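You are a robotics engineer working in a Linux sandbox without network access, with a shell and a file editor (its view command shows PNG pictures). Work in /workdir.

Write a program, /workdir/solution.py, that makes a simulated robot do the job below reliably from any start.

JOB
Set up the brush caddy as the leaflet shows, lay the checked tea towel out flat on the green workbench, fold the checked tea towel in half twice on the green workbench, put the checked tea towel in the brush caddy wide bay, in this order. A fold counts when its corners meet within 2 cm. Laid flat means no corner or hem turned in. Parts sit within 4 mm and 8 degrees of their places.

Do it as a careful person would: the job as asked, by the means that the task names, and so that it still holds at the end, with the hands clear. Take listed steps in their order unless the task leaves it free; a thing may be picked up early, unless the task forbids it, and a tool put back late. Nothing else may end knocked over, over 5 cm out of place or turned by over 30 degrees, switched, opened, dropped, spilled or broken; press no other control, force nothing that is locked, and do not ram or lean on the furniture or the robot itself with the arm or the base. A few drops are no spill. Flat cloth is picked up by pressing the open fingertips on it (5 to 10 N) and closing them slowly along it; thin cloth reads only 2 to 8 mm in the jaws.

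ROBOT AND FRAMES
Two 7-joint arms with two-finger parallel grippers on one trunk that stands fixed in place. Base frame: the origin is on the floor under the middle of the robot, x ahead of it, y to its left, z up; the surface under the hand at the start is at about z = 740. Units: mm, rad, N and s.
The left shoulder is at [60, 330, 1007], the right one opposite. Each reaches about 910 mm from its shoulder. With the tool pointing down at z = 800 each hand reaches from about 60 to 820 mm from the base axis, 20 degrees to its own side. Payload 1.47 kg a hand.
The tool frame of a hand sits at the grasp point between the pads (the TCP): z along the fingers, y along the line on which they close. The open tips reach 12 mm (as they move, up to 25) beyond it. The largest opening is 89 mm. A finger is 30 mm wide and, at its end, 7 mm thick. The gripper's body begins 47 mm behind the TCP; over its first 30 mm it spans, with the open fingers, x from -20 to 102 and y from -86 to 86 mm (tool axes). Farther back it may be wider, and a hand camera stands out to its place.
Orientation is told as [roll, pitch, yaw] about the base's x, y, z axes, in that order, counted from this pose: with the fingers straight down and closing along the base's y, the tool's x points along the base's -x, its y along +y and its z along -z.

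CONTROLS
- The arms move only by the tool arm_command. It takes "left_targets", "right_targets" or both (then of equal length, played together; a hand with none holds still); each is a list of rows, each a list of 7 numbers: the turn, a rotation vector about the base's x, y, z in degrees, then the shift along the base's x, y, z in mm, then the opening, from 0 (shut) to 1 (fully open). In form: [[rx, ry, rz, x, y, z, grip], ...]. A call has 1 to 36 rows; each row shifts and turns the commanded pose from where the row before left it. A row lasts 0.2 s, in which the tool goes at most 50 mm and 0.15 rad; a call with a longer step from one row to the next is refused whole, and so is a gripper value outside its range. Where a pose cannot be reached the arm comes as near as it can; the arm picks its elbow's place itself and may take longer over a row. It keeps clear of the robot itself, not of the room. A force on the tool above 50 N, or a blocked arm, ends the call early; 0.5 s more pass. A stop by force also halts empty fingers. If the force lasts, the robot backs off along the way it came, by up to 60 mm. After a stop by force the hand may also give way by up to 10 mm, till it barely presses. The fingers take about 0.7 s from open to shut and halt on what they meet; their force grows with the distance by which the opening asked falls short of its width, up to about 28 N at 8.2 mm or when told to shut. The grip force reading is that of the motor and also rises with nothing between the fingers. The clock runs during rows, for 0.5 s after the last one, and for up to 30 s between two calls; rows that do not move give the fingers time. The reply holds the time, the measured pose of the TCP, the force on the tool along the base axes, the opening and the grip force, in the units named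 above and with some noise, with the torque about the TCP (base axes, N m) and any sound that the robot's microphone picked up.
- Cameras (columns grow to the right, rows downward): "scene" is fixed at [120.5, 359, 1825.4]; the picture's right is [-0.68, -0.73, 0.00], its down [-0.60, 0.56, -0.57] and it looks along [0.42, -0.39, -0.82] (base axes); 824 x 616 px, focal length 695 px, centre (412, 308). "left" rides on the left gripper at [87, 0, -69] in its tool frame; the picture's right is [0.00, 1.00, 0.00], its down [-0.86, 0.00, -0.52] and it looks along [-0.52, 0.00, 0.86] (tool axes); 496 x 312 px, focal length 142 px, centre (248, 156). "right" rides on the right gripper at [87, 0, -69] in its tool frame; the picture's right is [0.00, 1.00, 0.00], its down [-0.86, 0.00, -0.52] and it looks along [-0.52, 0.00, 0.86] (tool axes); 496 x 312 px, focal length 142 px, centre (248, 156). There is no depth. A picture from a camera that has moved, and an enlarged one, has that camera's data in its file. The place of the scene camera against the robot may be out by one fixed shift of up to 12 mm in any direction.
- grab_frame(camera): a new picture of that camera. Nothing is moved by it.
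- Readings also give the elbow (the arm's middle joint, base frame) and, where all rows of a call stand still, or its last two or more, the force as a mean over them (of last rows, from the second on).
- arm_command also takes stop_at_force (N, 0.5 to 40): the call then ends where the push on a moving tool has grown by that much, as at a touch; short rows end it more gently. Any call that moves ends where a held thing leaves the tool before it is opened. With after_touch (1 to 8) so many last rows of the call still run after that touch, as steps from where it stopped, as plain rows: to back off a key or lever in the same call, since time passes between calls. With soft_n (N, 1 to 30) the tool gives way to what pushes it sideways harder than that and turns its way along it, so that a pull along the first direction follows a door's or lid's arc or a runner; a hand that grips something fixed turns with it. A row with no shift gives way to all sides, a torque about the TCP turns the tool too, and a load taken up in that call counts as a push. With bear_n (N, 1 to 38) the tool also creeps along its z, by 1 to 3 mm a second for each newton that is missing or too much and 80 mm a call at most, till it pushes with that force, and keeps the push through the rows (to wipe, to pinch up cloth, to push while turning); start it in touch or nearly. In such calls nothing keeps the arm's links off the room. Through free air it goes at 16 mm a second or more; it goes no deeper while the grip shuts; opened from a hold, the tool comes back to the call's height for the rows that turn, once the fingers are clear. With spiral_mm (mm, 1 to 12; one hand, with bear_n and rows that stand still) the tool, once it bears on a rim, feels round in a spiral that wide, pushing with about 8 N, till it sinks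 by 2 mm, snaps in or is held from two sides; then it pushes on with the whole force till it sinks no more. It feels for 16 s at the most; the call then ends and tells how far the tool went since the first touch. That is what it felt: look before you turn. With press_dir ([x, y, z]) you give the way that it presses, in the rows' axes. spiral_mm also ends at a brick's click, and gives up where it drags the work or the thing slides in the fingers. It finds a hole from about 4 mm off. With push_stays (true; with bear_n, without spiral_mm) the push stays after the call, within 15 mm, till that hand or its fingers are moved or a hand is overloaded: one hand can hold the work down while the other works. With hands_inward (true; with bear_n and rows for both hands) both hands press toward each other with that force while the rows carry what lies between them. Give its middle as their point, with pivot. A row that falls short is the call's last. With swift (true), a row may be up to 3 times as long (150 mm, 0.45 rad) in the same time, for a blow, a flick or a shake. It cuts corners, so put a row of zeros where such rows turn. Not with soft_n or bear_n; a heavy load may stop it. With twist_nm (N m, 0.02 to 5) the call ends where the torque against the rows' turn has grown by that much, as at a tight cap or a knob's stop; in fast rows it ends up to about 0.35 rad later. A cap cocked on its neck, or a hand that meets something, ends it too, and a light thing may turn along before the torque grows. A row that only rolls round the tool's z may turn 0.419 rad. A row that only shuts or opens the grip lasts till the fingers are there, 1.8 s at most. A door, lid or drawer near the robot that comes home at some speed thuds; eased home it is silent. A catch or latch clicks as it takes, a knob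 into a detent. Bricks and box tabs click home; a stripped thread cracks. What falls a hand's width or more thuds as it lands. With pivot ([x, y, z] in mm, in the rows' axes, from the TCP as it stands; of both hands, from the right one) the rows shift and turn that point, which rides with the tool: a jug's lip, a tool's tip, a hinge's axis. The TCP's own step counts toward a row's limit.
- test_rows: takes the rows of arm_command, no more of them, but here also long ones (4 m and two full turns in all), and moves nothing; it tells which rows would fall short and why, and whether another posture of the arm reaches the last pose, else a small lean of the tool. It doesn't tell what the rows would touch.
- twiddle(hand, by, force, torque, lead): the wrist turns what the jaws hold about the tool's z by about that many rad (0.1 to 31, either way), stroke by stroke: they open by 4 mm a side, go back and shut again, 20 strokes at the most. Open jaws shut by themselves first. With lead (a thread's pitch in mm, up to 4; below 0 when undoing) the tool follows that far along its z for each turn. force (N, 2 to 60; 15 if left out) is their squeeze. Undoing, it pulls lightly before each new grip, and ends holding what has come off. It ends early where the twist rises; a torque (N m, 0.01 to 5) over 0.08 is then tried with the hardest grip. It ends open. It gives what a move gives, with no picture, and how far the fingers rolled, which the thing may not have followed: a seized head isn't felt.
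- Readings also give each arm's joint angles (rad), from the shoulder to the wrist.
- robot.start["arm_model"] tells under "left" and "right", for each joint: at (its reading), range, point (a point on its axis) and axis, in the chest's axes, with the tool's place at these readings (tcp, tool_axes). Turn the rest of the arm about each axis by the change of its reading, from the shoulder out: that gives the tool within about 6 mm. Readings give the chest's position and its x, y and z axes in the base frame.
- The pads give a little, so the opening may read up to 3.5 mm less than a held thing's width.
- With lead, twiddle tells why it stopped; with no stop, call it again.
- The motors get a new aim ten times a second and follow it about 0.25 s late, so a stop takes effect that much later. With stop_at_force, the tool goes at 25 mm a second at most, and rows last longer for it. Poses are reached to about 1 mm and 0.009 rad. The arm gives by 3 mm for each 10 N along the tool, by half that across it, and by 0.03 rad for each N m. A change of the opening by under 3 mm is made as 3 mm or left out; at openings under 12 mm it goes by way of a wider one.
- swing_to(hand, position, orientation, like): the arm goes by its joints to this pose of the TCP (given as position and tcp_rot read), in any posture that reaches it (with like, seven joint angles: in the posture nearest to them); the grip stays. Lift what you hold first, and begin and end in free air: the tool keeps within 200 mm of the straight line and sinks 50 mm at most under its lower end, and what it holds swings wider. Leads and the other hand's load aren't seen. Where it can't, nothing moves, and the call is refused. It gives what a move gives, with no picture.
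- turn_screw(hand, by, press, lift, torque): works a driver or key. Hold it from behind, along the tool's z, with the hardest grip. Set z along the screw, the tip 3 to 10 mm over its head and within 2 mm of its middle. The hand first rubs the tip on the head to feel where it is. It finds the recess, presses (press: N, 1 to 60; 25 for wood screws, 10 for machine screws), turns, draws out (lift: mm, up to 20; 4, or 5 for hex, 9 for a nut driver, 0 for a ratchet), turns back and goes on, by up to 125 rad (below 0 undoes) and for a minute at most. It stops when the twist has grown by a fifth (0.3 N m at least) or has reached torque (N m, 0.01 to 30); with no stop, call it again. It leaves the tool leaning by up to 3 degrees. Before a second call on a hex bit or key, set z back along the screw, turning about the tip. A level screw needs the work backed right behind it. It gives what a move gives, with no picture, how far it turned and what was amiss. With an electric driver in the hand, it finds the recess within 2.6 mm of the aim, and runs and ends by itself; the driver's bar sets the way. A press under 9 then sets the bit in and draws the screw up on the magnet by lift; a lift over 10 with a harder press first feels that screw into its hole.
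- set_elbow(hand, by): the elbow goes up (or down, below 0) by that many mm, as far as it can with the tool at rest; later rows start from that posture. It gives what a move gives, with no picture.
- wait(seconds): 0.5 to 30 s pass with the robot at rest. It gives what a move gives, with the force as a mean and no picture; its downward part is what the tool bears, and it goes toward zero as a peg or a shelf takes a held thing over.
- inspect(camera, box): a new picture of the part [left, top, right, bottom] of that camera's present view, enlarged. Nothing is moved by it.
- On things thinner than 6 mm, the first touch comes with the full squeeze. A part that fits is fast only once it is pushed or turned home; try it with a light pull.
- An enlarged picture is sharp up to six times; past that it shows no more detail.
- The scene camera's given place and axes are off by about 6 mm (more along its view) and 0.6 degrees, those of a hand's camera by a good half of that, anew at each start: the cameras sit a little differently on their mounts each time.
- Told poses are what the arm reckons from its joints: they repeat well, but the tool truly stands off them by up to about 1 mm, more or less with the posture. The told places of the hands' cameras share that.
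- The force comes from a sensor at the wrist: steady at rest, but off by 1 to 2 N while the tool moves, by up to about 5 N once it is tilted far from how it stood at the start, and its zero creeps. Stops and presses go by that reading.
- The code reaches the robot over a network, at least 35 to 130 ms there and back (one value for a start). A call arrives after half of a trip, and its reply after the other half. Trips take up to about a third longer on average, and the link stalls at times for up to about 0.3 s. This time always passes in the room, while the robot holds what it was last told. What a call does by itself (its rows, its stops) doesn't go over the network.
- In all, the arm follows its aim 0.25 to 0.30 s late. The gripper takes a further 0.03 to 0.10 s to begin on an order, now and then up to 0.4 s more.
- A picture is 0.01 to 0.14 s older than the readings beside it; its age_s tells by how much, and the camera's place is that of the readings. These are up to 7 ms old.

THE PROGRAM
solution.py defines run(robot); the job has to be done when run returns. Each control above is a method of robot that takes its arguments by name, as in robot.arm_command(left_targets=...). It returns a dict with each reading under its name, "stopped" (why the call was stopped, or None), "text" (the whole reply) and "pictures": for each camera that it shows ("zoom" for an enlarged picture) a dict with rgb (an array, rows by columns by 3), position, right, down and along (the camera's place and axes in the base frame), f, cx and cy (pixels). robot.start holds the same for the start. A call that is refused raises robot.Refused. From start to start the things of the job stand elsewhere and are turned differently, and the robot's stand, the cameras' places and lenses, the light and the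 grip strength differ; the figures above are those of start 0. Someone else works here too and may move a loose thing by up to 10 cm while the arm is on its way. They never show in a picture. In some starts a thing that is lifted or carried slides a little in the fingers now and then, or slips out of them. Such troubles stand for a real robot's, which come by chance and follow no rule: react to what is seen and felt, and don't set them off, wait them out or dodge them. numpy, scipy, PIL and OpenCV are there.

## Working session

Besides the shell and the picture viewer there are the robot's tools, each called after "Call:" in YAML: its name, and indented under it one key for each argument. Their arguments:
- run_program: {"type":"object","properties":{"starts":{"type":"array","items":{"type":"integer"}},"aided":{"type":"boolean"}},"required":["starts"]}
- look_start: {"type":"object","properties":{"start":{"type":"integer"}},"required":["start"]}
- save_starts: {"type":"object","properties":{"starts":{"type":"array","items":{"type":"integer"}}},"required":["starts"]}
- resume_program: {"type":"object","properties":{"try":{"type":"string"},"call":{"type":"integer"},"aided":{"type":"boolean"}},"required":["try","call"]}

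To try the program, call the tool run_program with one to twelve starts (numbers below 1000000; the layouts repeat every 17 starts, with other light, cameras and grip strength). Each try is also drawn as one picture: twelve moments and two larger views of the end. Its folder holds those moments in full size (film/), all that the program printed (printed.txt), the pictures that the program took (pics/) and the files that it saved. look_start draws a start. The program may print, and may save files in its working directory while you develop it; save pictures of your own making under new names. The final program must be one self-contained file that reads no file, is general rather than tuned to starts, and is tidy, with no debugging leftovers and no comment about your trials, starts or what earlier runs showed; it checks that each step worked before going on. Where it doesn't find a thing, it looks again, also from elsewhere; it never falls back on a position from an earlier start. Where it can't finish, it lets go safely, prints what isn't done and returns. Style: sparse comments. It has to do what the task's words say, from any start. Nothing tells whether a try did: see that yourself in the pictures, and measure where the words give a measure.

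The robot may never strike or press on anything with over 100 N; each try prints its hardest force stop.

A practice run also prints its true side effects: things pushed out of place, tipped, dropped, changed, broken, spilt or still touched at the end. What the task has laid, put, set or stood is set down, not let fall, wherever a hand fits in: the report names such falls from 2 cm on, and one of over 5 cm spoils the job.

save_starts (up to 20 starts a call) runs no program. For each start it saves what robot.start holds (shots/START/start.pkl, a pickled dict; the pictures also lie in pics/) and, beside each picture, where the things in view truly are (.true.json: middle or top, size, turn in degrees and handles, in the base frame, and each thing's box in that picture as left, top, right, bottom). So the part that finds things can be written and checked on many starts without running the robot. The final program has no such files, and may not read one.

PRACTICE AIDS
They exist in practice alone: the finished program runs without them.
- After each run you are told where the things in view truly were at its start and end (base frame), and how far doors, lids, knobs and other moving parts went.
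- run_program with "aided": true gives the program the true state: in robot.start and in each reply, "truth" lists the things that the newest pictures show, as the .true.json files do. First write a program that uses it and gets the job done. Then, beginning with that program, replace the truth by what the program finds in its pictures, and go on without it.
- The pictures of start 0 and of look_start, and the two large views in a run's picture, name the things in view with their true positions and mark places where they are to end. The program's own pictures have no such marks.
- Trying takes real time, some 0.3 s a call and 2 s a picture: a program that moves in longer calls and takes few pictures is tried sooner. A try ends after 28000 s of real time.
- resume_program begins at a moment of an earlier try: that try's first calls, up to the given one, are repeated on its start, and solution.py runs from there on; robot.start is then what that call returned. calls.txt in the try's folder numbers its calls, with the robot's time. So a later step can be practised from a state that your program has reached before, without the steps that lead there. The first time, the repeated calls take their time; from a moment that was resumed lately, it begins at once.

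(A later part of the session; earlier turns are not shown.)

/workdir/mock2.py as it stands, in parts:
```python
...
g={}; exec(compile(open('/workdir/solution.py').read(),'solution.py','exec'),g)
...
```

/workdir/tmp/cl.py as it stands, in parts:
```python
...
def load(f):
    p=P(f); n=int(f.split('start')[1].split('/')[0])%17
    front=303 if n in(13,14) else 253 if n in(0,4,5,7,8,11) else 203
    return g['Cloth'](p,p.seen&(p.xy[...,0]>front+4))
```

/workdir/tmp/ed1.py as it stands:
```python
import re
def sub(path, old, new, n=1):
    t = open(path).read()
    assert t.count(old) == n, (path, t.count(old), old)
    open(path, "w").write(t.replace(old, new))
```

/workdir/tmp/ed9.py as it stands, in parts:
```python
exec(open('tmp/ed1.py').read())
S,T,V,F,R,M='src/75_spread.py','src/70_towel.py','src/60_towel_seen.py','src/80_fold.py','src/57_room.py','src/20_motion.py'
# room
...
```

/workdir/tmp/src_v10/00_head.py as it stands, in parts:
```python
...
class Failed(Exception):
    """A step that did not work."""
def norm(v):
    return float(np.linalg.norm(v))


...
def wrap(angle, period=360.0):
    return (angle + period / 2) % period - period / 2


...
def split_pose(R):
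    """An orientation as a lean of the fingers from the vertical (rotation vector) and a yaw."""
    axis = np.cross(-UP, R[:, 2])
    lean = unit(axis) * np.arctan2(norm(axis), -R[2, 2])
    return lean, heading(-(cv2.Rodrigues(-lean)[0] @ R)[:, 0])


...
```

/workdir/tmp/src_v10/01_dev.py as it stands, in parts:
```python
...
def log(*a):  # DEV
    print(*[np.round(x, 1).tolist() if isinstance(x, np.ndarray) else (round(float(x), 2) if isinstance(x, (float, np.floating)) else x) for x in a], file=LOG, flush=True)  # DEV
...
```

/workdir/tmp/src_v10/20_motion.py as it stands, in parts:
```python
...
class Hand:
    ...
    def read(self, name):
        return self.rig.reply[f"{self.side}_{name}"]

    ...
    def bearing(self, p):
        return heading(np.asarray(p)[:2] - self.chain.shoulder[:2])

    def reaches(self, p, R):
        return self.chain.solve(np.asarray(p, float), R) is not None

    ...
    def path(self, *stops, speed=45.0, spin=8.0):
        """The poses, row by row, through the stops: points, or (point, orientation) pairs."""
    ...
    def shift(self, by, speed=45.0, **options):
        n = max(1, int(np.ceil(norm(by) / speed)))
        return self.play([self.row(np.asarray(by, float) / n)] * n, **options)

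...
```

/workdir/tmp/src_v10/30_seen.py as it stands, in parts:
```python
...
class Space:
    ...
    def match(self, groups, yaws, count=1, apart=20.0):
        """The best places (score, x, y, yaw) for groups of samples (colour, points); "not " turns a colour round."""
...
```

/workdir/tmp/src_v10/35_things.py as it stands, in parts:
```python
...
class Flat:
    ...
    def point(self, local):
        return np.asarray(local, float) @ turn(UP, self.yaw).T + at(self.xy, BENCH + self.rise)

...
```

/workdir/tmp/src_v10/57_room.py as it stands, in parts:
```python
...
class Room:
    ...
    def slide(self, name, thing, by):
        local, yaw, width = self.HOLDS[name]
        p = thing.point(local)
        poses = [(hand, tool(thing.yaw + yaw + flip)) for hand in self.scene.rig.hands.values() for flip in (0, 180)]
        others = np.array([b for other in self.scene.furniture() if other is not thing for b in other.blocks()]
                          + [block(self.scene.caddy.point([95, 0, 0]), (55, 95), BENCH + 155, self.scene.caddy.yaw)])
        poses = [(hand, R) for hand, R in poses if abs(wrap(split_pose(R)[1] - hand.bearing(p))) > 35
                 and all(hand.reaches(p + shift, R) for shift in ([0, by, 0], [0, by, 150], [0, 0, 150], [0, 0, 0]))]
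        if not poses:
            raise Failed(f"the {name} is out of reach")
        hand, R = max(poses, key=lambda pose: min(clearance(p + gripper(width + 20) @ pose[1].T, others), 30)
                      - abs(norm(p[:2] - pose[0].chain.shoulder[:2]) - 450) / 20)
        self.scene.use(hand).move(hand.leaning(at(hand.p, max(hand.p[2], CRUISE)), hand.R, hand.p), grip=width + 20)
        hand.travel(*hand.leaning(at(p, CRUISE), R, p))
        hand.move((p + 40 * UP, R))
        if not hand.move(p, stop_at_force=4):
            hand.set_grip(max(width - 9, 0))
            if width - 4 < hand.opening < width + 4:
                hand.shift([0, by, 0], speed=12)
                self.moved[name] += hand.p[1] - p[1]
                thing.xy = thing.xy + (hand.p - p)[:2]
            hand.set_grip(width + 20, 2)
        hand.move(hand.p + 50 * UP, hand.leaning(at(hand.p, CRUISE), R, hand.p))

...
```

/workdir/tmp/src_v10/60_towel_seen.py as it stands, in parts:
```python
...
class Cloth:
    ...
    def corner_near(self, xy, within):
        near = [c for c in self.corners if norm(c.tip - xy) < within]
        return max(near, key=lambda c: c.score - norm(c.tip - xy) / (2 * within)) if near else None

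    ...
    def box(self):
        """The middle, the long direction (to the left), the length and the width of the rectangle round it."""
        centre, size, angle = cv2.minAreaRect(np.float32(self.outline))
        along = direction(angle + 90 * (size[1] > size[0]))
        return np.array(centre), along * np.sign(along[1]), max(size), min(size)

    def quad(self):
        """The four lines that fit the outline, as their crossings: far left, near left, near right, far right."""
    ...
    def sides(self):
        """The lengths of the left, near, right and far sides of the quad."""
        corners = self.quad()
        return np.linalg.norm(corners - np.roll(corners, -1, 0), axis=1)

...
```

View /workdir/tmp/m.png

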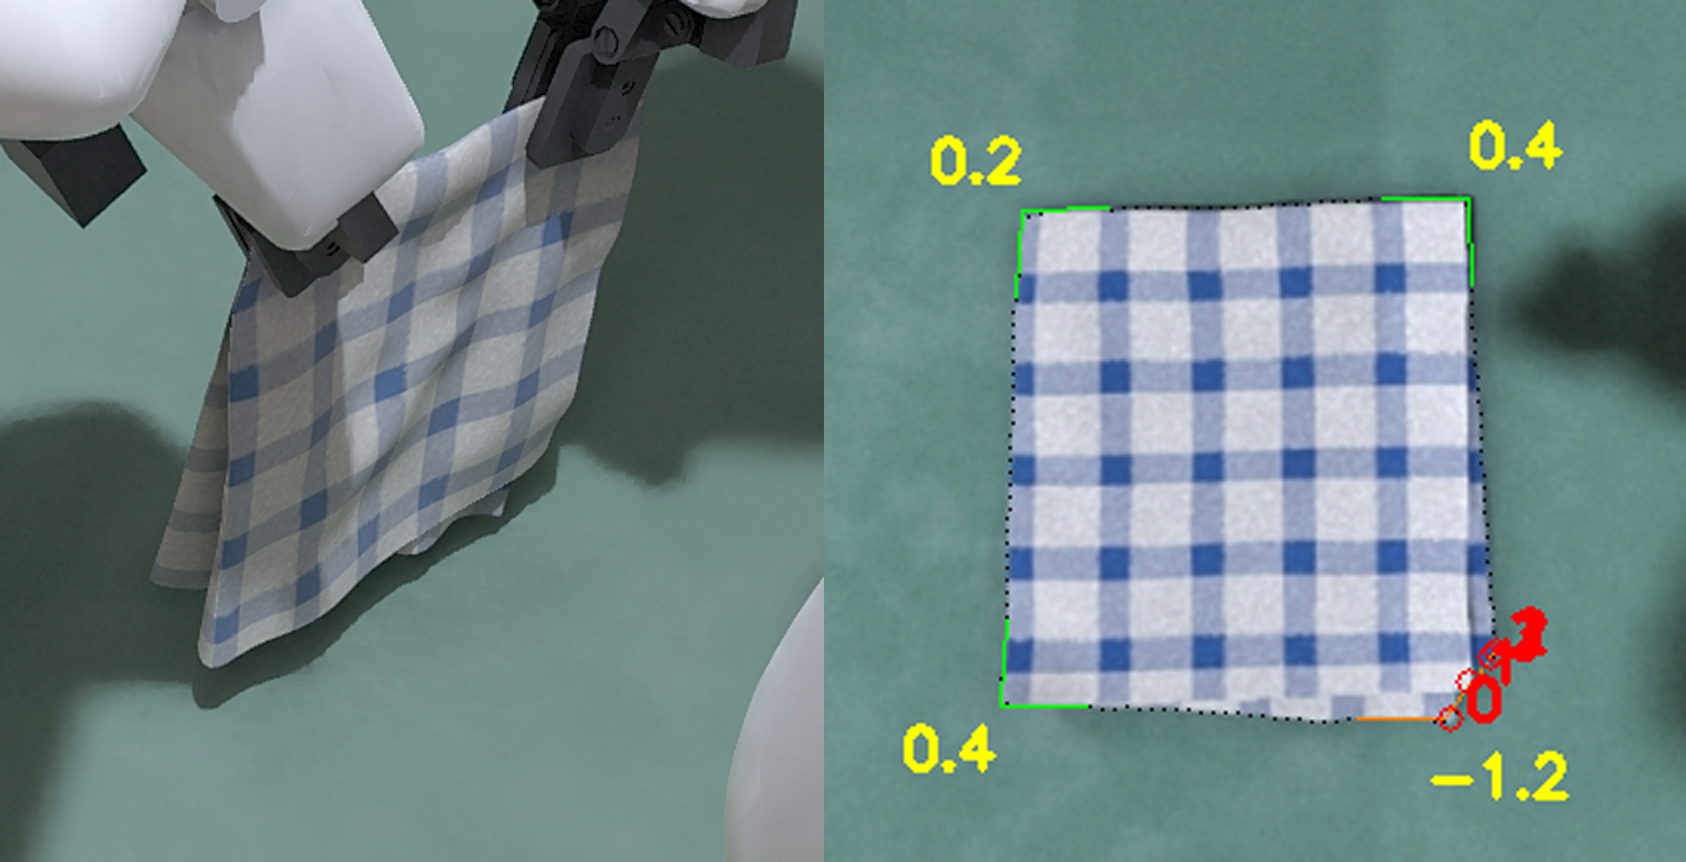

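```bash
cd /workdir && cat tmp/cl.py; cat > tmp/f4.py <<'EOF'
import sys,glob,re,ast,json,numpy as np,cv2
sys.path.insert(0,'tmp')
from cl import *
rows=[]
for r in sys.argv[1:]:
  for d in sorted(glob.glob(f'runs/{r}_*')):
    js=sorted(glob.glob(d+'/plan*.json'))
    for k,j in enumerate(js):
        m=json.load(open(j))
        if m['label']!='fold2' or not m['truth'] or k==0: continue
        pm=json.load(open(js[k-1]))
        if pm['label'] not in('spin',''): continue
        sq,st=load(j),load(js[k-1])
        if not(sq.found and st.found) or sq.share>0.36: continue
        C=np.array(m['truth']['own_corners']); D=np.linalg.norm(C[:,None]-C,axis=-1).max(); D2=np.linalg.norm(C[:,None,:2]-C[:,:2],axis=-1).max()
        (l,n,rr,f),(L,W)=sq.sides(),st.box()[2:]
        q=sq.quad(); c=sq.corner_near(q[2],25)
        gap=np.linalg.norm(sq.outline-q[2],axis=1).min()
        rows.append((D,'%s %s D%3d D2 %3d | near %5.1f right %5.1f left %5.1f far %5.1f | gap %4.1f score %5.2f area %.3f box %s'%(d[5:],j[-7:-5],D,D2,n-W,rr-L/2,l-L/2,f-W,gap,c.score if c else -9,sq.share/st.share,np.round(np.array(sq.box()[2:])).tolist()),j))
for _,s,j in sorted(rows): print(s)
json.dump([(D,j) for D,_,j in sorted(rows)],open('tmp/f4.json','w'))
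EOF
python3 tmp/f4.py 08{2..9} 09{0..9} 10{0,1}
```

```text
import sys; sys.path.insert(0,'/workdir')
import devlib,json,glob,cv2,numpy as np
g=devlib.source()
class P(g['Plan']):
    def __init__(s,f):
        s.rgb=np.float32(cv2.imread(f.replace('json','png'))[...,::-1]); d=json.load(open(f)); s.origin=np.array(d['origin']); s.d=d
        s.xy=s.origin-np.stack(np.mgrid[:s.rgb.shape[0],:s.rgb.shape[1]],-1); s.seen=s.rgb.sum(-1)>0
def load(f):
    p=P(f); n=int(f.split('start')[1].split('/')[0])%17
    front=303 if n in(13,14) else 253 if n in(0,4,5,7,8,11) else 203
    return g['Cloth'](p,p.seen&(p.xy[...,0]>front+4))
089_start97 10 D 10 D2  10 | near   1.7 right   2.9 left   0.1 far  -3.9 | gap  2.6 score  0.42 area 0.518 box [163.0, 153.0]
088_start73 11 D 10 D2  10 | near   0.6 right   6.4 left  -5.3 far  -4.8 | gap  3.9 score  0.34 area 0.514 box [167.0, 153.0]
087_start12 09 D 11 D2  11 | near   2.1 right   9.4 left  -4.0 far  -4.6 | gap  6.4 score -0.25 area 0.520 box [169.0, 154.0]
087_start7 16 D 11 D2   7 | near   1.8 right   1.4 left  -0.0 far  -2.7 | gap  1.9 score  0.43 area 0.520 box [163.0, 152.0]
089_start87 26 D 11 D2   9 | near   2.6 right   1.4 left  -0.3 far  -5.1 | gap  2.2 score  0.26 area 0.518 box [164.0, 154.0]
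088_start74 09 D 14 D2  14 | near   9.0 right   8.6 left  -4.2 far  -5.3 | gap  8.5 score -9.00 area 0.524 box [166.0, 160.0]
094_start87 02 D 15 D2  13 | near   3.4 right   3.2 left  -6.1 far  -7.6 | gap  5.6 score  0.01 area 0.505 box [163.0, 158.0]
088_start69 10 D 15 D2  14 | near  -0.0 right  10.0 left  -4.9 far  -4.7 | gap  7.5 score -0.27 area 0.519 box [162.0, 158.0]
089_start93 14 D 18 D2  18 | near  10.0 right   2.0 left  -4.3 far -10.2 | gap  8.5 score -0.58 area 0.511 box [163.0, 159.0]
098_start87 02 D 18 D2  17 | near  12.4 right   0.0 left  -3.7 far  -5.8 | gap  4.6 score -0.01 area 0.521 box [163.0, 163.0]
088_start79 15 D 18 D2  17 | near  11.6 right   4.4 left  -2.1 far  -6.8 | gap 11.9 score -9.00 area 0.525 box [164.0, 159.0]
089_start100 17 D 19 D2  19 | near   5.2 right   8.0 left -17.2 far  -2.7 | gap  4.5 score  0.43 area 0.501 box [163.0, 155.0]
085_start0 02 D 19 D2  15 | near   8.6 right   0.4 left  -2.7 far  -5.1 | gap  7.8 score -0.29 area 0.529 box [162.0, 157.0]
089_start92 15 D 20 D2  14 | near   8.0 right   9.3 left -14.9 far -12.9 | gap  8.0 score -0.14 area 0.494 box [165.0, 156.0]
088_start71 09 D 20 D2  20 | near   1.4 right   4.8 left  -4.1 far  -3.3 | gap  6.3 score  0.18 area 0.517 box [166.0, 154.0]
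086_start0 02 D 22 D2  19 | near   8.2 right  -0.4 left  -3.5 far  -4.1 | gap  9.1 score -0.48 area 0.527 box [161.0, 158.0]
089_start87 10 D 25 D2  24 | near  10.8 right  13.3 left  -7.5 far  -0.9 | gap 13.4 score -9.00 area 0.539 box [170.0, 162.0]
101_start87 02 D 26 D2  26 | near   8.6 right  11.1 left  -1.3 far  -6.4 | gap 14.1 score -1.23 area 0.537 box [170.0, 161.0]
084_start0 02 D 26 D2  26 | near  10.0 right  12.1 left  -2.6 far  -7.9 | gap 12.7 score -0.19 area 0.545 box [172.0, 159.0]
082_start0 02 D 27 D2  27 | near  11.9 right  11.1 left  -1.0 far  -5.6 | gap 13.9 score -0.08 area 0.554 box [171.0, 161.0]
088_start83 10 D 27 D2  14 | near  -2.7 right   7.1 left  -3.5 far  -4.9 | gap  3.0 score  0.18 area 0.509 box [160.0, 157.0]
100_start87 02 D 28 D2  27 | near   2.2 right  20.6 left  -2.2 far  -5.3 | gap  9.6 score -0.46 area 0.538 box [178.0, 156.0]
096_start87 02 D 34 D2  33 | near   5.6 right  15.9 left -22.2 far  -4.5 | gap 18.1 score -0.38 area 0.500 box [170.0, 161.0]
089_start89 16 D 35 D2  35 | near  14.8 right  17.0 left  -7.0 far  -3.9 | gap 13.7 score -9.00 area 0.543 box [173.0, 164.0]
099_start87 02 D 35 D2  35 | near   6.0 right  16.9 left  -1.5 far  -3.9 | gap 11.1 score  0.14 area 0.544 box [175.0, 161.0]
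089_start95 21 D 37 D2  37 | near   1.3 right  24.0 left  -8.9 far -11.7 | gap 19.5 score -0.80 area 0.513 box [177.0, 155.0]
089_start94 22 D 41 D2  39 | near  10.3 right  12.0 left -18.1 far  -5.0 | gap 13.1 score -9.00 area 0.509 box [170.0, 160.0]
089_start85 19 D 43 D2  43 | near  19.0 right  15.3 left -27.4 far -10.9 | gap 25.9 score -9.00 area 0.506 box [182.0, 163.0]
088_start68 19 D 46 D2  46 | near  26.4 right   8.5 left   2.8 far  -5.9 | gap 20.6 score  0.09 area 0.558 box [177.0, 172.0]
097_start87 02 D 48 D2  48 | near   5.6 right  11.9 left   0.3 far  -4.2 | gap 15.4 score -0.55 area 0.535 box [174.0, 160.0]
095_start87 02 D 57 D2  56 | near  25.6 right  12.4 left  -4.4 far -10.6 | gap 28.4 score -9.00 area 0.540 box [180.0, 172.0]
089_start101 18 D 57 D2  57 | near -16.2 right  25.2 left -10.0 far   6.1 | gap 12.1 score  0.13 area 0.526 box [170.0, 161.0]
087_start1 14 D 81 D2  81 | near   4.5 right  13.5 left  -0.9 far  -2.5 | gap  6.7 score -0.06 area 0.539 box [168.0, 166.0]
092_start87 02 D131 D2 131 | near  98.7 right -24.1 left  89.4 far  -8.1 | gap  1.3 score -9.00 area 0.633 box [209.0, 202.0]
088_start78 19 D199 D2 199 | near  82.9 right -13.9 left  51.0 far  -4.9 | gap  0.6 score  0.35 area 0.642 box [240.0, 175.0]
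087_start10 10 D311 D2 311 | near 173.1 right -94.1 left -87.0 far 166.5 | gap  7.5 score  0.23 area 0.494 box [325.0, 80.0]
087_start11 10 D318 D2 318 | near 185.6 right -76.7 left -83.9 far 155.5 | gap 15.3 score -0.63 area 0.540 box [330.0, 92.0]
```

```bash
cd /workdir && grep -hE "ROOM|SITE|TROUBLE" runs/089_start9[89]/log.txt runs/088_start8[12]/log.txt | cut -c1-150; cat mock2.py | head -60; cat tmp/m4.py; grep -n "class Board" -A32 src/35_things.py; grep -n "class Leaflet" -A12 src/35_things.py
```

```text
SITE [325.0, -245.0] 736.77
ROOM caddy 0.56 [430.5, -126.1] 87.36 [-0.3, 0.1]
ROOM caddy 0.55 [430.8, 19.5] 87.06 [0.8, -0.1]
ROOM board 0.96 [633.3, -108.2] -90.22 [1.6, -0.2]
TROUBLE the board is out of reach
ROOM caddy 0.53 [431.2, 19.8] 87.13 [0.4, 0.2]
ROOM caddy 0.54 [430.4, -125.6] 87.22 [-1.0, 0.3]
ROOM board 0.97 [633.6, -107.8] -90.22 [0.3, 0.4]
SITE [325.0, -245.0] 739.53
ROOM caddy 0.5 [432.4, -207.1] 273.67 [0.1, -0.1]
ROOM caddy 0.52 [432.7, 19.3] 273.64 [0.4, -0.6]
ROOM board 0.96 [640.4, -146.8] -91.21 [-0.8, -1.1]
TROUBLE the board is out of reach
ROOM caddy 0.52 [431.8, 19.9] 273.67 [-0.8, 0.5]
ROOM caddy 0.49 [432.2, -206.1] 273.84 [0.9, -0.2]
ROOM board 0.96 [641.0, -146.9] -91.21 [0.6, -0.1]
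SITE [325.0, -245.0] 734.25
ROOM caddy 0.52 [429.6, -126.7] 87.16 [0.3, -0.1]
ROOM caddy 0.56 [429.6, 19.7] 87.06 [-0.4, -0.2]
ROOM board 0.97 [632.5, -107.9] -90.1 [-0.1, 0.7]
ROOM board 0.94 [631.1, -40.1] -90.31 [-0.8, -0.0]
TROUBLE the hands did not get to their places
TROUBLE the towel does not lie flat
ROOM caddy 0.57 [429.9, 19.4] 87.02 [0.3, -0.3]
ROOM caddy 0.52 [430.5, -128.3] 87.0 [1.0, -0.7]
ROOM board 0.97 [631.0, -40.1] -90.34 [-0.0, -0.0]
ROOM board 0.91 [630.0, -108.5] -90.18 [-0.5, -0.8]
TROUBLE the blue tube slipped out
TROUBLE the paste stick slipped out
SITE [325.0, -245.0] 737.63
ROOM caddy 0.49 [429.6, -206.8] 273.19 [-0.2, -0.8]
ROOM caddy 0.49 [429.0, 19.7] 272.96 [-0.5, -0.5]
ROOM board 0.96 [640.7, -145.1] -93.31 [1.6, 2.0]
ROOM board 0.95 [638.6, -35.7] -93.45 [-0.8, 0.2]
TROUBLE the towel does not lie flat
ROOM caddy 0.49 [428.9, 19.9] 272.98 [-0.1, 0.2]
ROOM caddy 0.48 [429.5, -206.8] 273.13 [1.0, -0.2]
ROOM board 0.94 [638.1, -35.6] -93.47 [-0.5, 0.1]
ROOM board 0.9 [638.1, -144.3] -93.59 [-0.7, 0.1]
"""Runs the towel moves on a kinematic robot with saved plans."""
import sys,os,pickle; sys.path.insert(0,'/workdir'); sys.path.insert(0,'/workdir/tmp')
import numpy as np,cv2,json
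from scipy.spatial.transform import Rotation
n=int(sys.argv[1]); D=f'/workdir/tmp/mock2/x_start{n}'; os.makedirs(D,exist_ok=True); os.chdir(D)
for f in os.listdir('.'): os.remove(f)
g={}; exec(compile(open('/workdir/solution.py').read(),'solution.py','exec'),g)
class Robot:
    class Refused(Exception): pass
    def __init__(s):
        s.start=pickle.load(open(f'/workdir/shots/{n%17}/start.pkl','rb')); s.r=dict(s.start)
        s.ch={h:g['Chain'](s.start,h) for h in('left','right')}
    def out(s,stopped=None,**k):
        s.r['text']=''; s.r['stopped']=stopped; return dict(s.r,**k)
    def set(s,h,p,R):
        q=s.ch[h].posture(p,R)
        if q is None: print('UNREACHABLE',h,p.round()); return False
        if s.ch[h].solve(p,R) is None: print('tight',h,p.round(),round(g['split_pose'](R)[1]),q.round(1))
        s.r[h+'_joint angles']=q; s.r[h+'_position']=p; s.r[h+'_tcp_rot']=Rotation.from_matrix(R@g['TOOL_DOWN']).as_euler('xyz'); return True
    def arm_command(s,**k):
        stopped=None
        for h in('left','right'):
            rows=k.get(h+'_targets')
            if not rows: continue
            assert 1<=len(rows)<=36
            p=np.array(s.r[h+'_position'],float); R=Rotation.from_euler('xyz',s.r[h+'_tcp_rot']).as_matrix()@g['TOOL_DOWN']
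            for r in rows:
                m=3 if k.get('swift') else 1
                assert np.linalg.norm(r[3:6])<=50*m and np.radians(np.linalg.norm(r[:3]))<=0.15*m and 0<=r[6]<=1,r
                p=p+r[3:6]; R=Rotation.from_rotvec(np.radians(r[:3])).as_matrix()@R
            if 'stop_at_force' in k:
                stopped='touch'; p[2]=max(p[2],766)
                if rows[0][4]<-5: p[1]+=50
            s.set(h,p,R); s.r[h+'_opening']=max(rows[-1][6]*88.8,2)
        s.r['clock']+=0.2*len(rows or k['left_targets'])+0.5
        return s.out(stopped)
    def swing_to(s,hand,position,orientation,like): s.set(hand,np.array(position),Rotation.from_euler('xyz',orientation).as_matrix()@g['TOOL_DOWN']); return s.out()
    def set_elbow(s,**k): return s.out()
    def wait(s,**k): return s.out()
g['note_air']=lambda s:None
class P(g['Plan']):
    def __init__(s,f):
        s.rgb=np.float32(cv2.imread(f.replace('json','png'))[...,::-1]); d=json.load(open(f)); s.origin=np.array(d['origin']); s.d=d
        s.xy=s.origin-np.stack(np.mgrid[:s.rgb.shape[0],:s.rgb.shape[1]],-1); s.seen=s.rgb.sum(-1)>0
def cloth(run,k):
    p=P(f'/workdir/runs/{run}_start{n}/plan{k:02d}.json'); return g['Cloth'](p,p.seen&(p.xy[...,0]>p.xy[...,0].min()+12))
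robot=Robot(); rig,S,R=g['load_state'](robot); T=g['Towel'](S)
def step(name,f):
    t=robot.r['clock']
    try: f(); print(name,'ok %.0fs'%(robot.r['clock']-t))
    except g['Failed'] as e: print(name,'Failed',e)
exec(open('/workdir/'+sys.argv[2]).read())
exec(open('/workdir/tmp/m3.py').read().split("T.pinch_layers.__func__")[0])
T.look=lambda *a:tri
narrow=fake([h+[-10,-15],h+[-10,-215],h+[290,-225],h+[280,-15]])
goal=np.minimum(h+[140,-150],425)
for a in (90,-90,20): step('turn %d'%a,lambda:T.turn_round(narrow,a,goal)); step('turnfull',lambda:T.turn_round(full,a,goal))
o=goal-h; far=fake(rect(max(o[0]-150,S.front-h[0]+3),o[0]+150,0,-300)); hem=far.cleanest_hem(np.array([0,.5])); print([c.tip.round() for c in hem],T.in_left_reach(hem[1].tip),far.flaws().round(1))
step('rehang',lambda:T.rehang(*hem)); step('pull',lambda:T.pull_open(stack))
pl=T.pinch_layers; T.pinch_layers=lambda a,b,c,d:pl(a,b,c,1)
step('fold1',lambda:T.fold_across(full)); step('spin',lambda:T.turn_round(strip,90,h+[155,-155])); step('fold2',lambda:T.fold_again(strip2))
g['LOG'].flush(); L=[l for l in open('log.txt') if l.startswith('DUET')]
print('least gap',min(float(l.split()[-1]) for l in L),'bad',sum('False' in l for l in L),'of',len(L),[l.strip() for l in open('log.txt') if l.startswith('PINCH')])
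244:class Board(Flat):
245-    EDGES = outline([(150, -62.5, 6), (150, 62.5, 6), (-150, 62.5, 6), (-150, -62.5, 6), (150, -62.5, 6)], 8)
246-    SOLID = ((0, 0, 150, 63, 6), (-75, 14, 74, 17, 36), (-75, -40, 60, 10, 16), (52, 48, 97, 10, 16))
247-    SAMPLES = (("wood", grid(np.linspace(-143, 143, 9), -56, 6)), ("wood", grid([-143, 143], [-40, -20], 6)),
248-               ("not bench", grid([-140, -100, -50, -10], 14, 36)), ("bench", grid(np.linspace(-140, 140, 9), -69, 6)),
249-               ("bench", grid([-157, 157], [-55, -35, -15], 6)))
250-    YAWS = range(-130, -49, 2)
251-
252-
253-class Leaflet(Flat):
254-    """Given by the middle of its lower edge; it leans back along its x."""
255-    EDGES = outline([(135, 210, 265), (0, 210, 1), (0, -210, 1), (135, -210, 265)], 10)
256-    SOLID = ((97, 0, 98, 211, 194),)
257-    SLOPE = 265 / 135
258-    SAMPLES = (("pale", np.vstack([grid(6, np.linspace(-200, 200, 9), 12), grid(35, [-200, 200], 68)])),
259-               ("bench", grid(-9, np.linspace(-200, 200, 9), 0)),
260-               ("not pale", np.vstack([grid(6, [-220, 220], 12), grid(20, [-220, 220], 40)])))
261-    YAWS = range(-40, 41, 2)
262-
263-
264-class Handle(Flat):
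265-    """Given by the middle of its lower edge, which runs along its x."""
266-    name, width, upright, axis = "handle", 6.0, True, UP
267-    EDGES = joined(*[outline([(-95, v, 20), (-95, v, 50), (-50, v, 90), (50, v, 90), (95, v, 50), (95, v, 20)], 6) for v in (-3, 3)],
268-                   line(np.array([-50.0, -3, 90]), np.array([-50.0, 3, 90]), 3),
269-                   line(np.array([50.0, -3, 90]), np.array([50.0, 3, 90]), 3))
270-    SOLID = ((0, 0, 95, 4, 55), (0, 0, 88, 4, 72), (0, 0, 70, 4, 90))
271-    SAMPLES = (("busy", grid(np.linspace(-47, 47, 9), 0, 95)), ("busy", grid(np.linspace(-30, 30, 5), 0, 57)),
272-               ("wood", grid([-85, -60, 60, 85], 0, [25, 50])), ("wood", grid(np.linspace(-45, 45, 5), 0, 90)),
273-               ("not busy", grid([-70, -60, 60, 70], 0, 95)))
274-    YAWS = range(0, 180, 3)
275-
276-    @property
253:class Leaflet(Flat):
254-    """Given by the middle of its lower edge; it leans back along its x."""
255-    EDGES = outline([(135, 210, 265), (0, 210, 1), (0, -210, 1), (135, -210, 265)], 10)
256-    SOLID = ((97, 0, 98, 211, 194),)
257-    SLOPE = 265 / 135
258-    SAMPLES = (("pale", np.vstack([grid(6, np.linspace(-200, 200, 9), 12), grid(35, [-200, 200], 68)])),
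259-               ("bench", grid(-9, np.linspace(-200, 200, 9), 0)),
260-               ("not pale", np.vstack([grid(6, [-220, 220], 12), grid(20, [-220, 220], 40)])))
261-    YAWS = range(-40, 41, 2)
262-
263-
264-class Handle(Flat):
265-    """Given by the middle of its lower edge, which runs along its x."""
```

```bash
cd /workdir && python3 - <<'EOF'
exec(open('tmp/ed1.py').read())
sub('src/57_room.py','''        poses = [(hand, R) for hand, R in poses if abs(wrap(split_pose(R)[1] - hand.bearing(p))) > 35
                 and all(hand.reaches(p + shift, R) for shift in ([0, by, 0], [0, by, 150], [0, 0, 150], [0, 0, 0]))]
        if not poses:
            raise Failed(f"the {name} is out of reach")
        hand, R = max(poses, key=''','''        for part, height in itertools.product((1, 0.7, 0.4), (150, 70)):
            able = [(hand, R) for hand, R in poses if abs(wrap(split_pose(R)[1] - hand.bearing(p))) > 35
                    and all(hand.reaches(p + [0, y, z], R) for y in (0, part * by) for z in (0, height))]
            if able:
                break
        else:
            raise Failed(f"the {name} is out of reach")
        hand, R = max(able, key=''')
sub('src/57_room.py','hand.shift([0, by, 0], speed=12)','hand.shift([0, part * by, 0], speed=12)')
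EOF
python3 build.py; cat > tmp/m6.py <<'EOF'
B=g['Board']
for x,y in ((633,-108),(640,-147),(655,-150),(665,-160),(650,-60)):
    b=B(x,y,-91,0); S.board=b; by=-140-(y-151)
    for goal in (y+by,y):
      for k in range(4):
        need=goal-b.xy[1]
        if abs(need)<12: break
        p=b.point(R.HOLDS['board'][0]); poses=[(h,g['tool'](b.yaw+180+f)) for h in rig.hands.values() for f in (0,180)]
        done=None
        for part in (1,.7,.4):
            for ht in (150,70):
                able=[h.side for h,Rr in poses if abs(g['wrap'](g['split_pose'](Rr)[1]-h.bearing(p)))>35 and all(h.reaches(p+[0,yy,z],Rr) for yy in(0,part*need) for z in (0,ht))]
                if able and not done: done=part,ht,able
        print(x,y,round(need),done)
        if not done: break
        b.xy=b.xy+[0,done[0]*need]
EOF
python3 mock2.py 81 tmp/m6.py; grep -n "CRUISE =" src/*.py
```

```text
2614 lines
633 -108 119 (1, 70, ['left', 'left', 'right', 'right'])
633 -108 -119 (1, 70, ['left', 'left', 'right', 'right'])
640 -147 158 (1, 70, ['right', 'right'])
640 -147 -158 (1, 70, ['right', 'right'])
655 -150 161 (0.7, 150, ['right', 'right'])
655 -150 48 (1, 150, ['left', 'left'])
655 -150 -161 (0.4, 150, ['left', 'left'])
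655 -150 -97 (1, 150, ['right', 'right'])
665 -160 171 (0.7, 70, ['right', 'right'])
665 -160 51 (1, 150, ['left', 'left'])
665 -160 -171 (0.4, 70, ['left', 'left'])
665 -160 -103 (1, 150, ['right', 'right'])
650 -60 71 (1, 150, ['left', 'left'])
650 -60 -71 (1, 150, ['left', 'left'])
src/40_vantage.py:4:CRUISE = BENCH + 225
```

```bash
cd /workdir && for s in 089_start87 089_start92 089_start93 089_start97 089_start100 088_start69 088_start71 088_start73 088_start74 088_start79 088_start83; do echo $s; awk '/^MARK restore/{f=1} f' runs/$s/log.txt | grep -E "^(TOWEL|SPY|SCOOP|BAY)" | cut -c1-150; done
```

```text
089_start87
TOWEL [[280, -480, 742], [279, -479, 743], [281, -484, 748], [288, -478, 741]] 0.26 757.0 [2.0, 7.0, 12.0, 8.0]
SCOOP 10.8 [368.2, -404.3, 767.5]
SPY over bay 185 [[212, -86, 767], [207, -93, 774], [196, -102, 783], [231, -75, 776]] 0.08 [11, 28, 24, 17, 30, 45] 53.6 10.4
TOWEL [[254, -93, 749], [256, -97, 749], [259, -103, 755], [265, -77, 749]] 0.24 776.0 [4.0, 9.0, 27.0, 19.0]
BAY [-83.8, -78.6] [78.8, 73.5] 0.24
089_start92
TOWEL [[292, -466, 744], [299, -472, 745], [304, -472, 743], [305, -459, 758]] 0.25 767.0 [9.0, 5.0, 20.0, 20.0]
SCOOP 7.8 [387.3, -403.7, 767.7]
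SPY over bay 134 [[241, -103, 781], [252, -104, 778], [253, -110, 783], [230, -85, 797]] 0.1 [11, 14, 26, 8, 35, 37] 53.6 5.9
TOWEL [[297, -104, 752], [300, -109, 753], [305, -115, 751], [311, -95, 768]] 0.23 791.0 [6.0, 8.0, 27.0, 23.0]
BAY [-95.5, -74.7] [73.9, 70.4] 0.22
089_start93
TOWEL [[304, -480, 749], [319, -484, 744], [310, -476, 743], [305, -472, 744]] 0.26 763.0 [16.0, 12.0, 6.0, 9.0]
SCOOP 6.8 [394.8, -400.8, 768.2]
SPY over bay 132 [[249, -95, 763], [251, -98, 776], [264, -96, 761], [264, -89, 762]] 0.07 [13, 15, 16, 20, 21, 7] 53.6 6.1
TOWEL [[297, -92, 765], [307, -93, 761], [300, -95, 754], [300, -90, 755]] 0.23 781.0 [11.0, 10.0, 5.0, 11.0]
BAY [-85.8, -87.6] [76.4, 74.3] 0.23
089_start97
TOWEL [[303, -485, 747], [308, -487, 748], [310, -488, 741], [304, -480, 741]] 0.26 753.0 [5.0, 7.0, 10.0, 8.0]
SCOOP 7.2 [396.3, -405.2, 767.9]
SPY over bay 110 [[186, 8, 763], [188, 9, 777], [216, 1, 765], [209, 11, 763]] 0.08 [14, 31, 23, 31, 25, 12] 53.6 6.8
TOWEL [[237, 3, 757], [248, 4, 758], [240, 0, 749], [239, 6, 751]] 0.24 778.0 [11.0, 13.0, 6.0, 7.0]
BAY [-77.7, -94.0] [74.2, 71.2] 0.24
089_start100
TOWEL [[272, -463, 748], [268, -455, 743], [266, -466, 741], [281, -469, 741]] 0.25 766.0 [10.0, 11.0, 15.0, 13.0]
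SCOOP 6.4 [365.2, -402.3, 767.8]
SPY over bay 141 [[195, -119, 784], [213, -110, 768], [220, -123, 767], [239, -123, 791]] 0.07 [26, 30, 45, 15, 37, 31] 54.3 5.9
TOWEL [[268, -115, 761], [254, -107, 755], [257, -121, 750], [275, -127, 749]] 0.22 788.0 [17.0, 15.0, 19.0, 18.0]
BAY [-89.3, -79.7] [75.3, 79.7] 0.23
088_start69
TOWEL [[298, -471, 744], [303, -470, 743], [307, -477, 744], [312, -476, 748]] 0.27 762.0 [5.0, 8.0, 6.0, 15.0]
SCOOP 8.1 [393.6, -398.2, 767.7]
SPY over bay 114 [[218, -62, 778], [218, -57, 778], [224, -70, 778], [214, -64, 794]] 0.09 [5, 10, 17, 14, 18, 20] 54.4 6.3
TOWEL [[260, -68, 753], [262, -65, 751], [262, -75, 751], [271, -71, 755]] 0.22 790.0 [4.0, 10.0, 11.0, 12.0]
BAY [-84.0, -75.9] [80.9, 70.7] 0.22
088_start71
TOWEL [[297, -485, 743], [301, -483, 745], [306, -487, 741], [292, -472, 741]] 0.26 762.0 [5.0, 8.0, 21.0, 14.0]
SCOOP 6.4 [391.6, -402.6, 767.6]
SPY over bay 108 [[206, -137, 768], [206, -133, 781], [223, -139, 771], [230, -125, 765]] 0.08 [14, 17, 27, 21, 30, 17] 53.6 6.1
TOWEL [[256, -140, 754], [266, -135, 756], [268, -136, 749], [254, -132, 749]] 0.24 781.0 [11.0, 7.0, 15.0, 10.0]
BAY [-72.5, -91.0] [81.2, 73.4] 0.24
088_start73
TOWEL [[287, -561, 748], [296, -564, 748], [296, -563, 741], [288, -556, 745]] 0.26 760.0 [9.0, 7.0, 11.0, 6.0]
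SCOOP 6.8 [385.7, -486.0, 767.5]
SPY over bay 116 [[253, -239, 763], [253, -242, 780], [269, -248, 764], [257, -236, 764]] 0.07 [17, 18, 5, 23, 18, 17] 23.9 5.1
TOWEL [[288, -238, 757], [300, -241, 756], [292, -248, 749], [290, -238, 755]] 0.24 786.0 [12.0, 13.0, 12.0, 3.0]
BAY [-80.1, -93.3] [78.7, 70.3] 0.24
088_start74
TOWEL [[282, -459, 745], [296, -462, 746], [290, -471, 743], [283, -466, 743]] 0.27 762.0 [14.0, 11.0, 9.0, 7.0]
SCOOP 8.1 [384.4, -394.7, 767.4]
SPY over bay 108 [[222, -119, 771], [218, -119, 786], [224, -130, 772], [225, -123, 767]] 0.08 [16, 11, 6, 19, 21, 9] 54.4 5.9
TOWEL [[264, -126, 753], [274, -127, 754], [269, -138, 751], [264, -132, 751]] 0.22 788.0 [10.0, 12.0, 8.0, 6.0]
BAY [-85.9, -81.6] [74.1, 72.2] 0.22
088_start79
TOWEL [[300, -471, 748], [296, -466, 747], [307, -480, 742], [308, -477, 741]] 0.27 756.0 [6.0, 18.0, 3.0, 12.0]
SCOOP 8.1 [397.3, -401.0, 767.7]
SPY over bay 150 [[266, -137, 783], [280, -129, 761], [284, -141, 762], [294, -135, 765]] 0.08 [27, 28, 33, 13, 16, 12] 53.6 7.2
TOWEL [[327, -136, 755], [308, -128, 756], [311, -141, 751], [320, -138, 749]] 0.24 779.0 [21.0, 14.0, 10.0, 9.0]
BAY [-78.7, -94.0] [82.9, 72.1] 0.25
088_start83
TOWEL [[280, -483, 752], [282, -482, 750], [287, -484, 741], [293, -476, 767]] 0.26 767.0 [3.0, 10.0, 28.0, 21.0]
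SCOOP 7.1 [368.7, -407.5, 767.5]
SPY over bay 128 [[200, -120, 771], [207, -112, 770], [217, -129, 775], [186, -105, 789]] 0.09 [11, 20, 27, 20, 29, 42] 53.6 4.8
TOWEL [[257, -121, 759], [259, -120, 757], [265, -131, 749], [272, -107, 776]] 0.23 789.0 [3.0, 15.0, 37.0, 27.0]
BAY [-93.9, -80.3] [76.5, 73.1] 0.22
```

```bash
cd /workdir && cat > tmp/f5.py <<'EOF'
import sys,glob,re,ast,numpy as np
def C(l): return np.array(ast.literal_eval(re.search(r'(\[\[.*?\]\])',l).group(1)),float)
mx=lambda c:np.linalg.norm(c[:,None]-c,axis=-1).max()
for d in sorted(glob.glob('runs/0[6-9]*')):
    try: L=[l.rstrip('\n') for l in open(d+'/log.txt') if not l.startswith('   .')]
    except: continue
    for i,l in enumerate(L):
        if l.startswith('SAY flat'):
            tw=[x for x in L[:i] if x.startswith('TOWEL')]
            if not tw: continue
            c=C(tw[-1]); near=np.argsort(c[:,0])[:2]; top=near[np.argmax(c[near,1])]; bot=near[np.argmin(c[near,1])]
            out={}
            for k in range(i+1,len(L)):
                x=L[k]
                if x.startswith('SAY flat'): break
                for key in ('SAY fold1','SAY fold2','SAY stowed'):
                    if x.startswith(key): out[key[4:]]=C([y for y in L[:k] if y.startswith('TOWEL')][-1])
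                if x.startswith('SPY over bay'): out['hang']=C(x)
                if x.startswith('SPY quarters'): out['q']=C(x)
            if 'fold2' not in out or mx(out['fold2'])>45: continue
            def rel(c):
                o=[k for k in range(4) if k!=bot]; return (c[bot]-np.median(c[o],0)).astype(int).tolist()
            print(d[5:],'top',top,'bot',bot,'zflat',(c[[top,bot],2]-740).astype(int).tolist(),'len %d'%np.linalg.norm(c[top]-c[bot]),' '.join('%s %d %s'%(k,mx(v),rel(v)) for k,v in out.items() if k!='fold1'))
EOF
python3 tmp/f5.py
```

```text
076_start8 top 2 bot 3 zflat [1, 1] len 286 q 38 [12, 12, 36] fold2 39 [33, 10, -10] hang 33 [13, 16, 23] stowed 38 [28, 17, -14]
077_start14 top 1 bot 2 zflat [1, 1] len 316 q 46 [20, -5, 1] fold2 33 [2, -2, -2] hang 41 [10, -6, -7] stowed 30 [0, -4, -4]
079_start0 top 1 bot 2 zflat [7, 4] len 314 q 51 [40, -19, 22] fold2 30 [18, -18, -4] hang 25 [11, -13, 6] stowed 21 [13, -12, -5]
079_start13 top 1 bot 2 zflat [1, 5] len 316 q 43 [28, -9, 13] fold2 27 [13, -4, -3] hang 33 [23, -6, 10] stowed 27 [17, -8, -3]
079_start14 top 1 bot 2 zflat [1, 1] len 318 q 26 [3, -19, 15] fold2 26 [19, -11, -1] hang 34 [23, -16, 19] stowed 26 [20, -14, -2]
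087_start12 top 1 bot 2 zflat [1, 1] len 316 q 19 [13, -4, 5] fold2 11 [5, -5, -4]
087_start7 top 1 bot 0 zflat [4, 2] len 296 q 29 [21, -3, 7] fold2 11 [3, 3, -2] hang 39 [28, -15, -1] stowed 21 [6, -18, -1]
088_start69 top 3 bot 2 zflat [1, 1] len 297 q 19 [2, -2, 4] fold2 15 [4, -6, 0] hang 19 [6, -8, 0] stowed 11 [0, -7, -2]
088_start71 top 1 bot 2 zflat [1, 3] len 317 q 29 [8, -3, 1] fold2 20 [9, -4, -2] hang 29 [17, -6, 3] stowed 14 [12, -1, -5]
088_start73 top 1 bot 2 zflat [1, 4] len 317 q 27 [26, -5, 4] fold2 10 [7, -2, -6] hang 23 [16, -9, 0] stowed 13 [2, -10, -7]
088_start74 top 1 bot 2 zflat [1, 1] len 316 q 21 [7, -11, 6] fold2 14 [7, -9, -2] hang 20 [2, -11, 1] stowed 13 [5, -11, -2]
088_start79 top 0 bot 3 zflat [1, 3] len 317 q 29 [21, -5, 4] fold2 18 [8, -6, -6] hang 33 [14, 2, 3] stowed 20 [9, -2, -6]
088_start83 top 3 bot 2 zflat [23, 5] len 283 q 54 [25, -7, 12] fold2 27 [5, -2, -11] hang 41 [17, -17, 4] stowed 36 [6, -11, -10]
089_start100 top 0 bot 3 zflat [3, 16] len 311 q 36 [24, 8, 18] fold2 19 [13, -6, -2] hang 44 [26, -4, 23] stowed 29 [18, -12, -6]
089_start85 top 0 bot 1 zflat [7, 7] len 294 q 56 [31, 18, 1] fold2 43 [7, 18, -4]
089_start87 top 1 bot 2 zflat [1, 3] len 317 q 27 [12, -5, 4] fold2 25 [7, -9, -7]
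089_start87 top 2 bot 3 zflat [1, 2] len 291 q 29 [17, 8, 9] fold2 11 [8, 2, -2] hang 44 [24, 18, 2] stowed 27 [9, 20, 0]
089_start89 top 0 bot 3 zflat [1, 4] len 316 q 36 [24, -11, 18] fold2 35 [18, -13, 0]
089_start92 top 3 bot 2 zflat [14, 1] len 293 q 39 [15, -6, 5] fold2 20 [5, -6, -2] hang 36 [12, -7, 2] stowed 26 [5, -11, -2]
089_start93 top 1 bot 2 zflat [1, 1] len 315 q 29 [23, -6, 5] fold2 18 [5, 4, -1] hang 21 [13, -1, -2] stowed 11 [0, -3, -7]
089_start94 top 3 bot 0 zflat [1, 2] len 313 q 26 [10, -18, 10] fold2 41 [7, -23, -2]
089_start95 top 3 bot 0 zflat [2, 1] len 314 q 45 [31, -14, 7] fold2 37 [9, -9, -2]
089_start97 top 1 bot 2 zflat [1, 4] len 317 q 27 [26, -7, 4] fold2 10 [6, -3, -6] hang 31 [28, -8, 2] stowed 12 [1, -4, -8]
```

```bash
cd /workdir && cat > tmp/f6.py <<'EOF'
import sys,glob,re,ast,numpy as np
def C(l): return np.array(ast.literal_eval(re.search(r'(\[\[.*?\]\])',l).group(1)),float)
for d in sorted(glob.glob('runs/%s_*'%sys.argv[1])):
    L=[l.rstrip('\n') for l in open(d+'/log.txt') if not l.startswith('   .')]
    for i,l in enumerate(L):
        if l.startswith('HEIGHTS'):
            tw=[x for x in L[:i] if x.startswith('TOWEL')]
            h=np.array(ast.literal_eval(re.search(r'(\[.*?\])',l).group(1))); sc=[round(float(x),1) for x in re.findall(r'-?\d+\.\d+',l.split('] [')[1])]
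            tips=C(l[l.index('[['):]); z=None
            if tw: c=C(tw[-1]); z=[int(c[np.argmin(np.linalg.norm(c[:,:2]-t,axis=1)),2]-740) for t in tips]
            print(d[9:],h.round().tolist(),sc,'est',(h-np.median(h)+2).round().tolist(),'true',z,[x for x in L[i+1:] if x.startswith('MARK')][:1])
EOF
python3 tmp/f6.py 089
```

```text
start100 [5.0, 0.0, 15.0, 0.0] [0.4, 0.3, 0.2, 0.3] est [4.0, -0.0, 14.0, -0.0] true [4, 3, 17, 1] ['MARK press']
start100 [5.0, 1.0, 17.0, 1.0] [0.4, 0.3, 0.2, 0.4] est [4.0, -0.0, 16.0, -0.0] true [4, 3, 17, 1] ['MARK press']
start100 [4.0, -0.0, 13.0, 1.0] [0.4, 0.3, 0.2, 0.4] est [4.0, -1.0, 12.0, 0.0] true [4, 3, 16, 1] ['MARK fold1']
start101 [-3.0, 1.0, 3.0, -3.0] [0.6, 0.4, 0.4, 0.3] est [0.0, 4.0, 6.0, 0.0] true [4, 1, 8, 2] ['MARK fold1']
start85 [-2.0, 1.0, -0.0, -3.0] [0.4, 0.3, 0.2, 0.1] est [1.0, 4.0, 3.0, 0.0] true [8, 7, 7, 4] ['MARK fold1']
start87 [9.0, 1.0, 3.0, -1.0] [0.3, 0.3, 0.3, 0.2] est [9.0, 1.0, 3.0, -1.0] true [1, 1, 3, 1] ['MARK fold1']
start87 [1.0, -2.0, -0.0, -1.0] [0.4, 0.1, 0.0, 0.2] est [3.0, 1.0, 2.0, 2.0] true [7, 1, 2, 1] ['MARK fold1']
start89 [-3.0, 0.0, 2.0, -16.0] [0.4, 0.3, 0.3, 0.0] est [1.0, 3.0, 6.0, -13.0] true [3, 1, 4, 1] ['MARK press']
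start89 [-0.0, -0.0, 2.0, 0.0] [0.4, 0.3, 0.4, 0.4] est [2.0, 2.0, 4.0, 2.0] true [4, 1, 4, 1] ['MARK fold1']
start92 [-1.0, 9.0, -0.0, -4.0] [0.4, 0.2, 0.4, -0.1] est [2.0, 12.0, 2.0, -2.0] true [1, 14, 1, 1] ['MARK press']
start92 [-2.0, 9.0, 2.0, -4.0] [0.4, 0.1, 0.3, 0.0] est [0.0, 11.0, 4.0, -2.0] true [1, 14, 1, 1] ['MARK press']
start92 [-1.0, 9.0, -2.0, -3.0] [0.4, 0.2, 0.4, 0.1] est [2.0, 13.0, 2.0, 1.0] true [1, 14, 1, 2] ['MARK fold1']
start93 [6.0, -1.0, 0.0, 8.0] [0.3, 0.4, 0.1, -0.2] est [5.0, -2.0, -1.0, 7.0] true [2, 1, 1, 2] ['MARK fold1']
start94 [4.0, 6.0, 1.0, -1.0] [0.4, 0.2, 0.3, 0.4] est [4.0, 6.0, 0.0, -1.0] true [11, 1, 2, 2] ['MARK fold1']
start95 [1.0, 11.0, -2.0, -3.0] [0.3, -1.0, 0.3, 0.1] est [4.0, 13.0, 0.0, -1.0] true [7, 2, 1, 1] ['MARK press']
start95 [2.0, 1.0, -2.0, -3.0] [0.3, 0.1, 0.3, 0.1] est [4.0, 3.0, 1.0, -1.0] true [7, 2, 1, 1] ['MARK fold1']
start97 [-1.0, -2.0, 0.0, -13.0] [0.4, 0.4, 0.3, -1.0] est [2.0, 2.0, 4.0, -10.0] true [1, 1, 4, 1] ['MARK fold1']
```

```bash
cd /workdir && cat > tmp/f7.py <<'EOF'
import sys,glob,re,ast,numpy as np
def C(l): return np.array(ast.literal_eval(re.search(r'(\[\[.*?\]\])',l).group(1)),float)
for r in sys.argv[1:]:
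 for d in sorted(glob.glob('runs/%s_*'%r)):
    L=[l.rstrip('\n') for l in open(d+'/log.txt') if not l.startswith('   .')]
    for i,l in enumerate(L):
        if l.startswith('SAY flat'):
            tw=[x for x in L[:i] if x.startswith('TOWEL')]
            if not tw: continue
            c=C(tw[-1]); o=np.argsort(c[:,0]); near=o[:2][np.argsort(-c[o[:2],1])]; far=o[2:][np.argsort(-c[o[2:],1])]
            P=[]; res=None
            for k in range(i+1,len(L)):
                x=L[k]
                if x.startswith('PINCH'):
                    m=re.match(r'PINCH (\w+) (\[.*?\]) (\S+) (\S+) (\S+) (\S+)',x); p=np.array(ast.literal_eval(m.group(2))); s=0 if m.group(1)=='left' else 1
                    ax=c[far[s],:2]-c[near[s],:2]; P.append('%s%+.0f/%s'%(m.group(1)[0],(p[:2]-(c[far[s],:2]+c[near[s],:2])/2-[.5,0])@ax/np.linalg.norm(ax),m.group(5)))
                if x.startswith('SAY fold1'): e=C([y for y in L[:k] if y.startswith('TOWEL')][-1]); res=[(e[near[s]]-e[far[s]]).astype(int).tolist() for s in (0,1)]; break
                if x.startswith('TROUBLE'): res=x; break
            print(d[5:],'len %d'%np.linalg.norm(c[far[0]]-c[near[0]]),P,res)
EOF
python3 tmp/f7.py 087 088 089
```

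```text
087_start1 len 309 ['r-0/2.4', 'l-0/2.4'] [[6, -4, 13], [0, -2, 7]]
087_start10 len 296 ['r-2/2.6', 'l-0/2.6'] [[-60, 0, -1], [-60, -3, -2]]
087_start11 len 297 ['r+1/2.2', 'l-0/2.2'] [[-1, -4, 1], [0, -6, 4]]
087_start12 len 291 ['r-1/2.3', 'l-0/2.0'] [[-7, -7, 0], [0, -4, 1]]
087_start5 len 293 ['r-2/2.8', 'l-1/2.4'] [[-1, -4, 2], [-1, -3, 6]]
087_start7 len 312 ['r-1/2.5', 'l-0/2.5'] [[2, -3, 6], [1, -3, 2]]
087_start8 len 292 ['r-2/2.4', 'l-0/2.4'] [[-2, -2, 2], [-2, 0, 2]]
088_start68 len 280 ['r-2/2.4', 'l-3/2.4'] [[25, 8, -2], [-2, 13, 3]]
088_start68 len 292 ['r-1/2.4', 'l-1/2.4'] [[-1, 2, 4], [-2, 4, 4]]
088_start69 len 314 ['r+0/2.2', 'l+2/2.2'] [[-1, -5, 2], [0, -9, 2]]
088_start71 len 297 ['r+1/2.3', 'l+2/2.3'] [[0, -2, 2], [-2, -3, 2]]
088_start73 len 292 ['r+2/2.5', 'l-1/2.5'] [[-4, -5, 1], [0, -4, 9]]
088_start74 len 297 ['r-1/2.2', 'l+1/2.2'] [[0, -3, 2], [0, -1, 1]]
088_start78 len 284 ['r-1/2.5', 'l-3/2.5'] [[4, -17, 13], [-2, -3, 1]]
088_start79 len 294 ['r-0/2.3', 'l+1/2.3'] [[0, 3, 3], [-1, 3, 3]]
088_start81 len 289 ['r-1/2.4', 'l-0/8.0'] TROUBLE the hands did not get to their places
088_start83 len 292 ['r+0/2.4', 'l-4/2.4'] [[10, -15, 23], [1, 2, 9]]
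089_start100 len 294 ['r-5/2.5', 'l-1/2.5'] [[1, 6, 3], [5, 11, 17]]
089_start101 len 311 ['r-3/2.4', 'l-0/2.4'] [[0, 3, 3], [1, 4, 9]]
089_start85 len 299 ['r-1/2.4', 'l+1/2.4'] [[16, 18, 3], [1, 18, 6]]
089_start87 len 292 ['r-1/2.4', 'l-1/2.4'] [[0, -3, 2], [0, -3, 4]]
089_start87 len 307 ['r-1/2.4', 'l-1/2.4'] [[1, 3, 5], [2, 5, 2]]
089_start89 len 295 ['r-2/2.5', 'l+0/2.5'] [[0, 4, 1], [0, 4, 4]]
089_start92 len 311 ['r-1/2.5', 'l-3/2.5'] [[4, -9, 15], [1, -4, 2]]
089_start93 len 295 ['r+2/2.5', 'l+1/2.5'] [[0, -6, 1], [1, -2, 0]]
089_start94 len 290 ['r-1/2.3', 'l+1/2.3'] [[2, -3, 2], [1, -3, 3]]
089_start95 len 291 ['r+1/2.3', 'l+2/2.3'] [[1, 1, 4], [0, -4, 3]]
089_start97 len 293 ['r-0/7.2', 'l-1/2.3'] [[0, 0, 2], [-4, -3, 3]]
```

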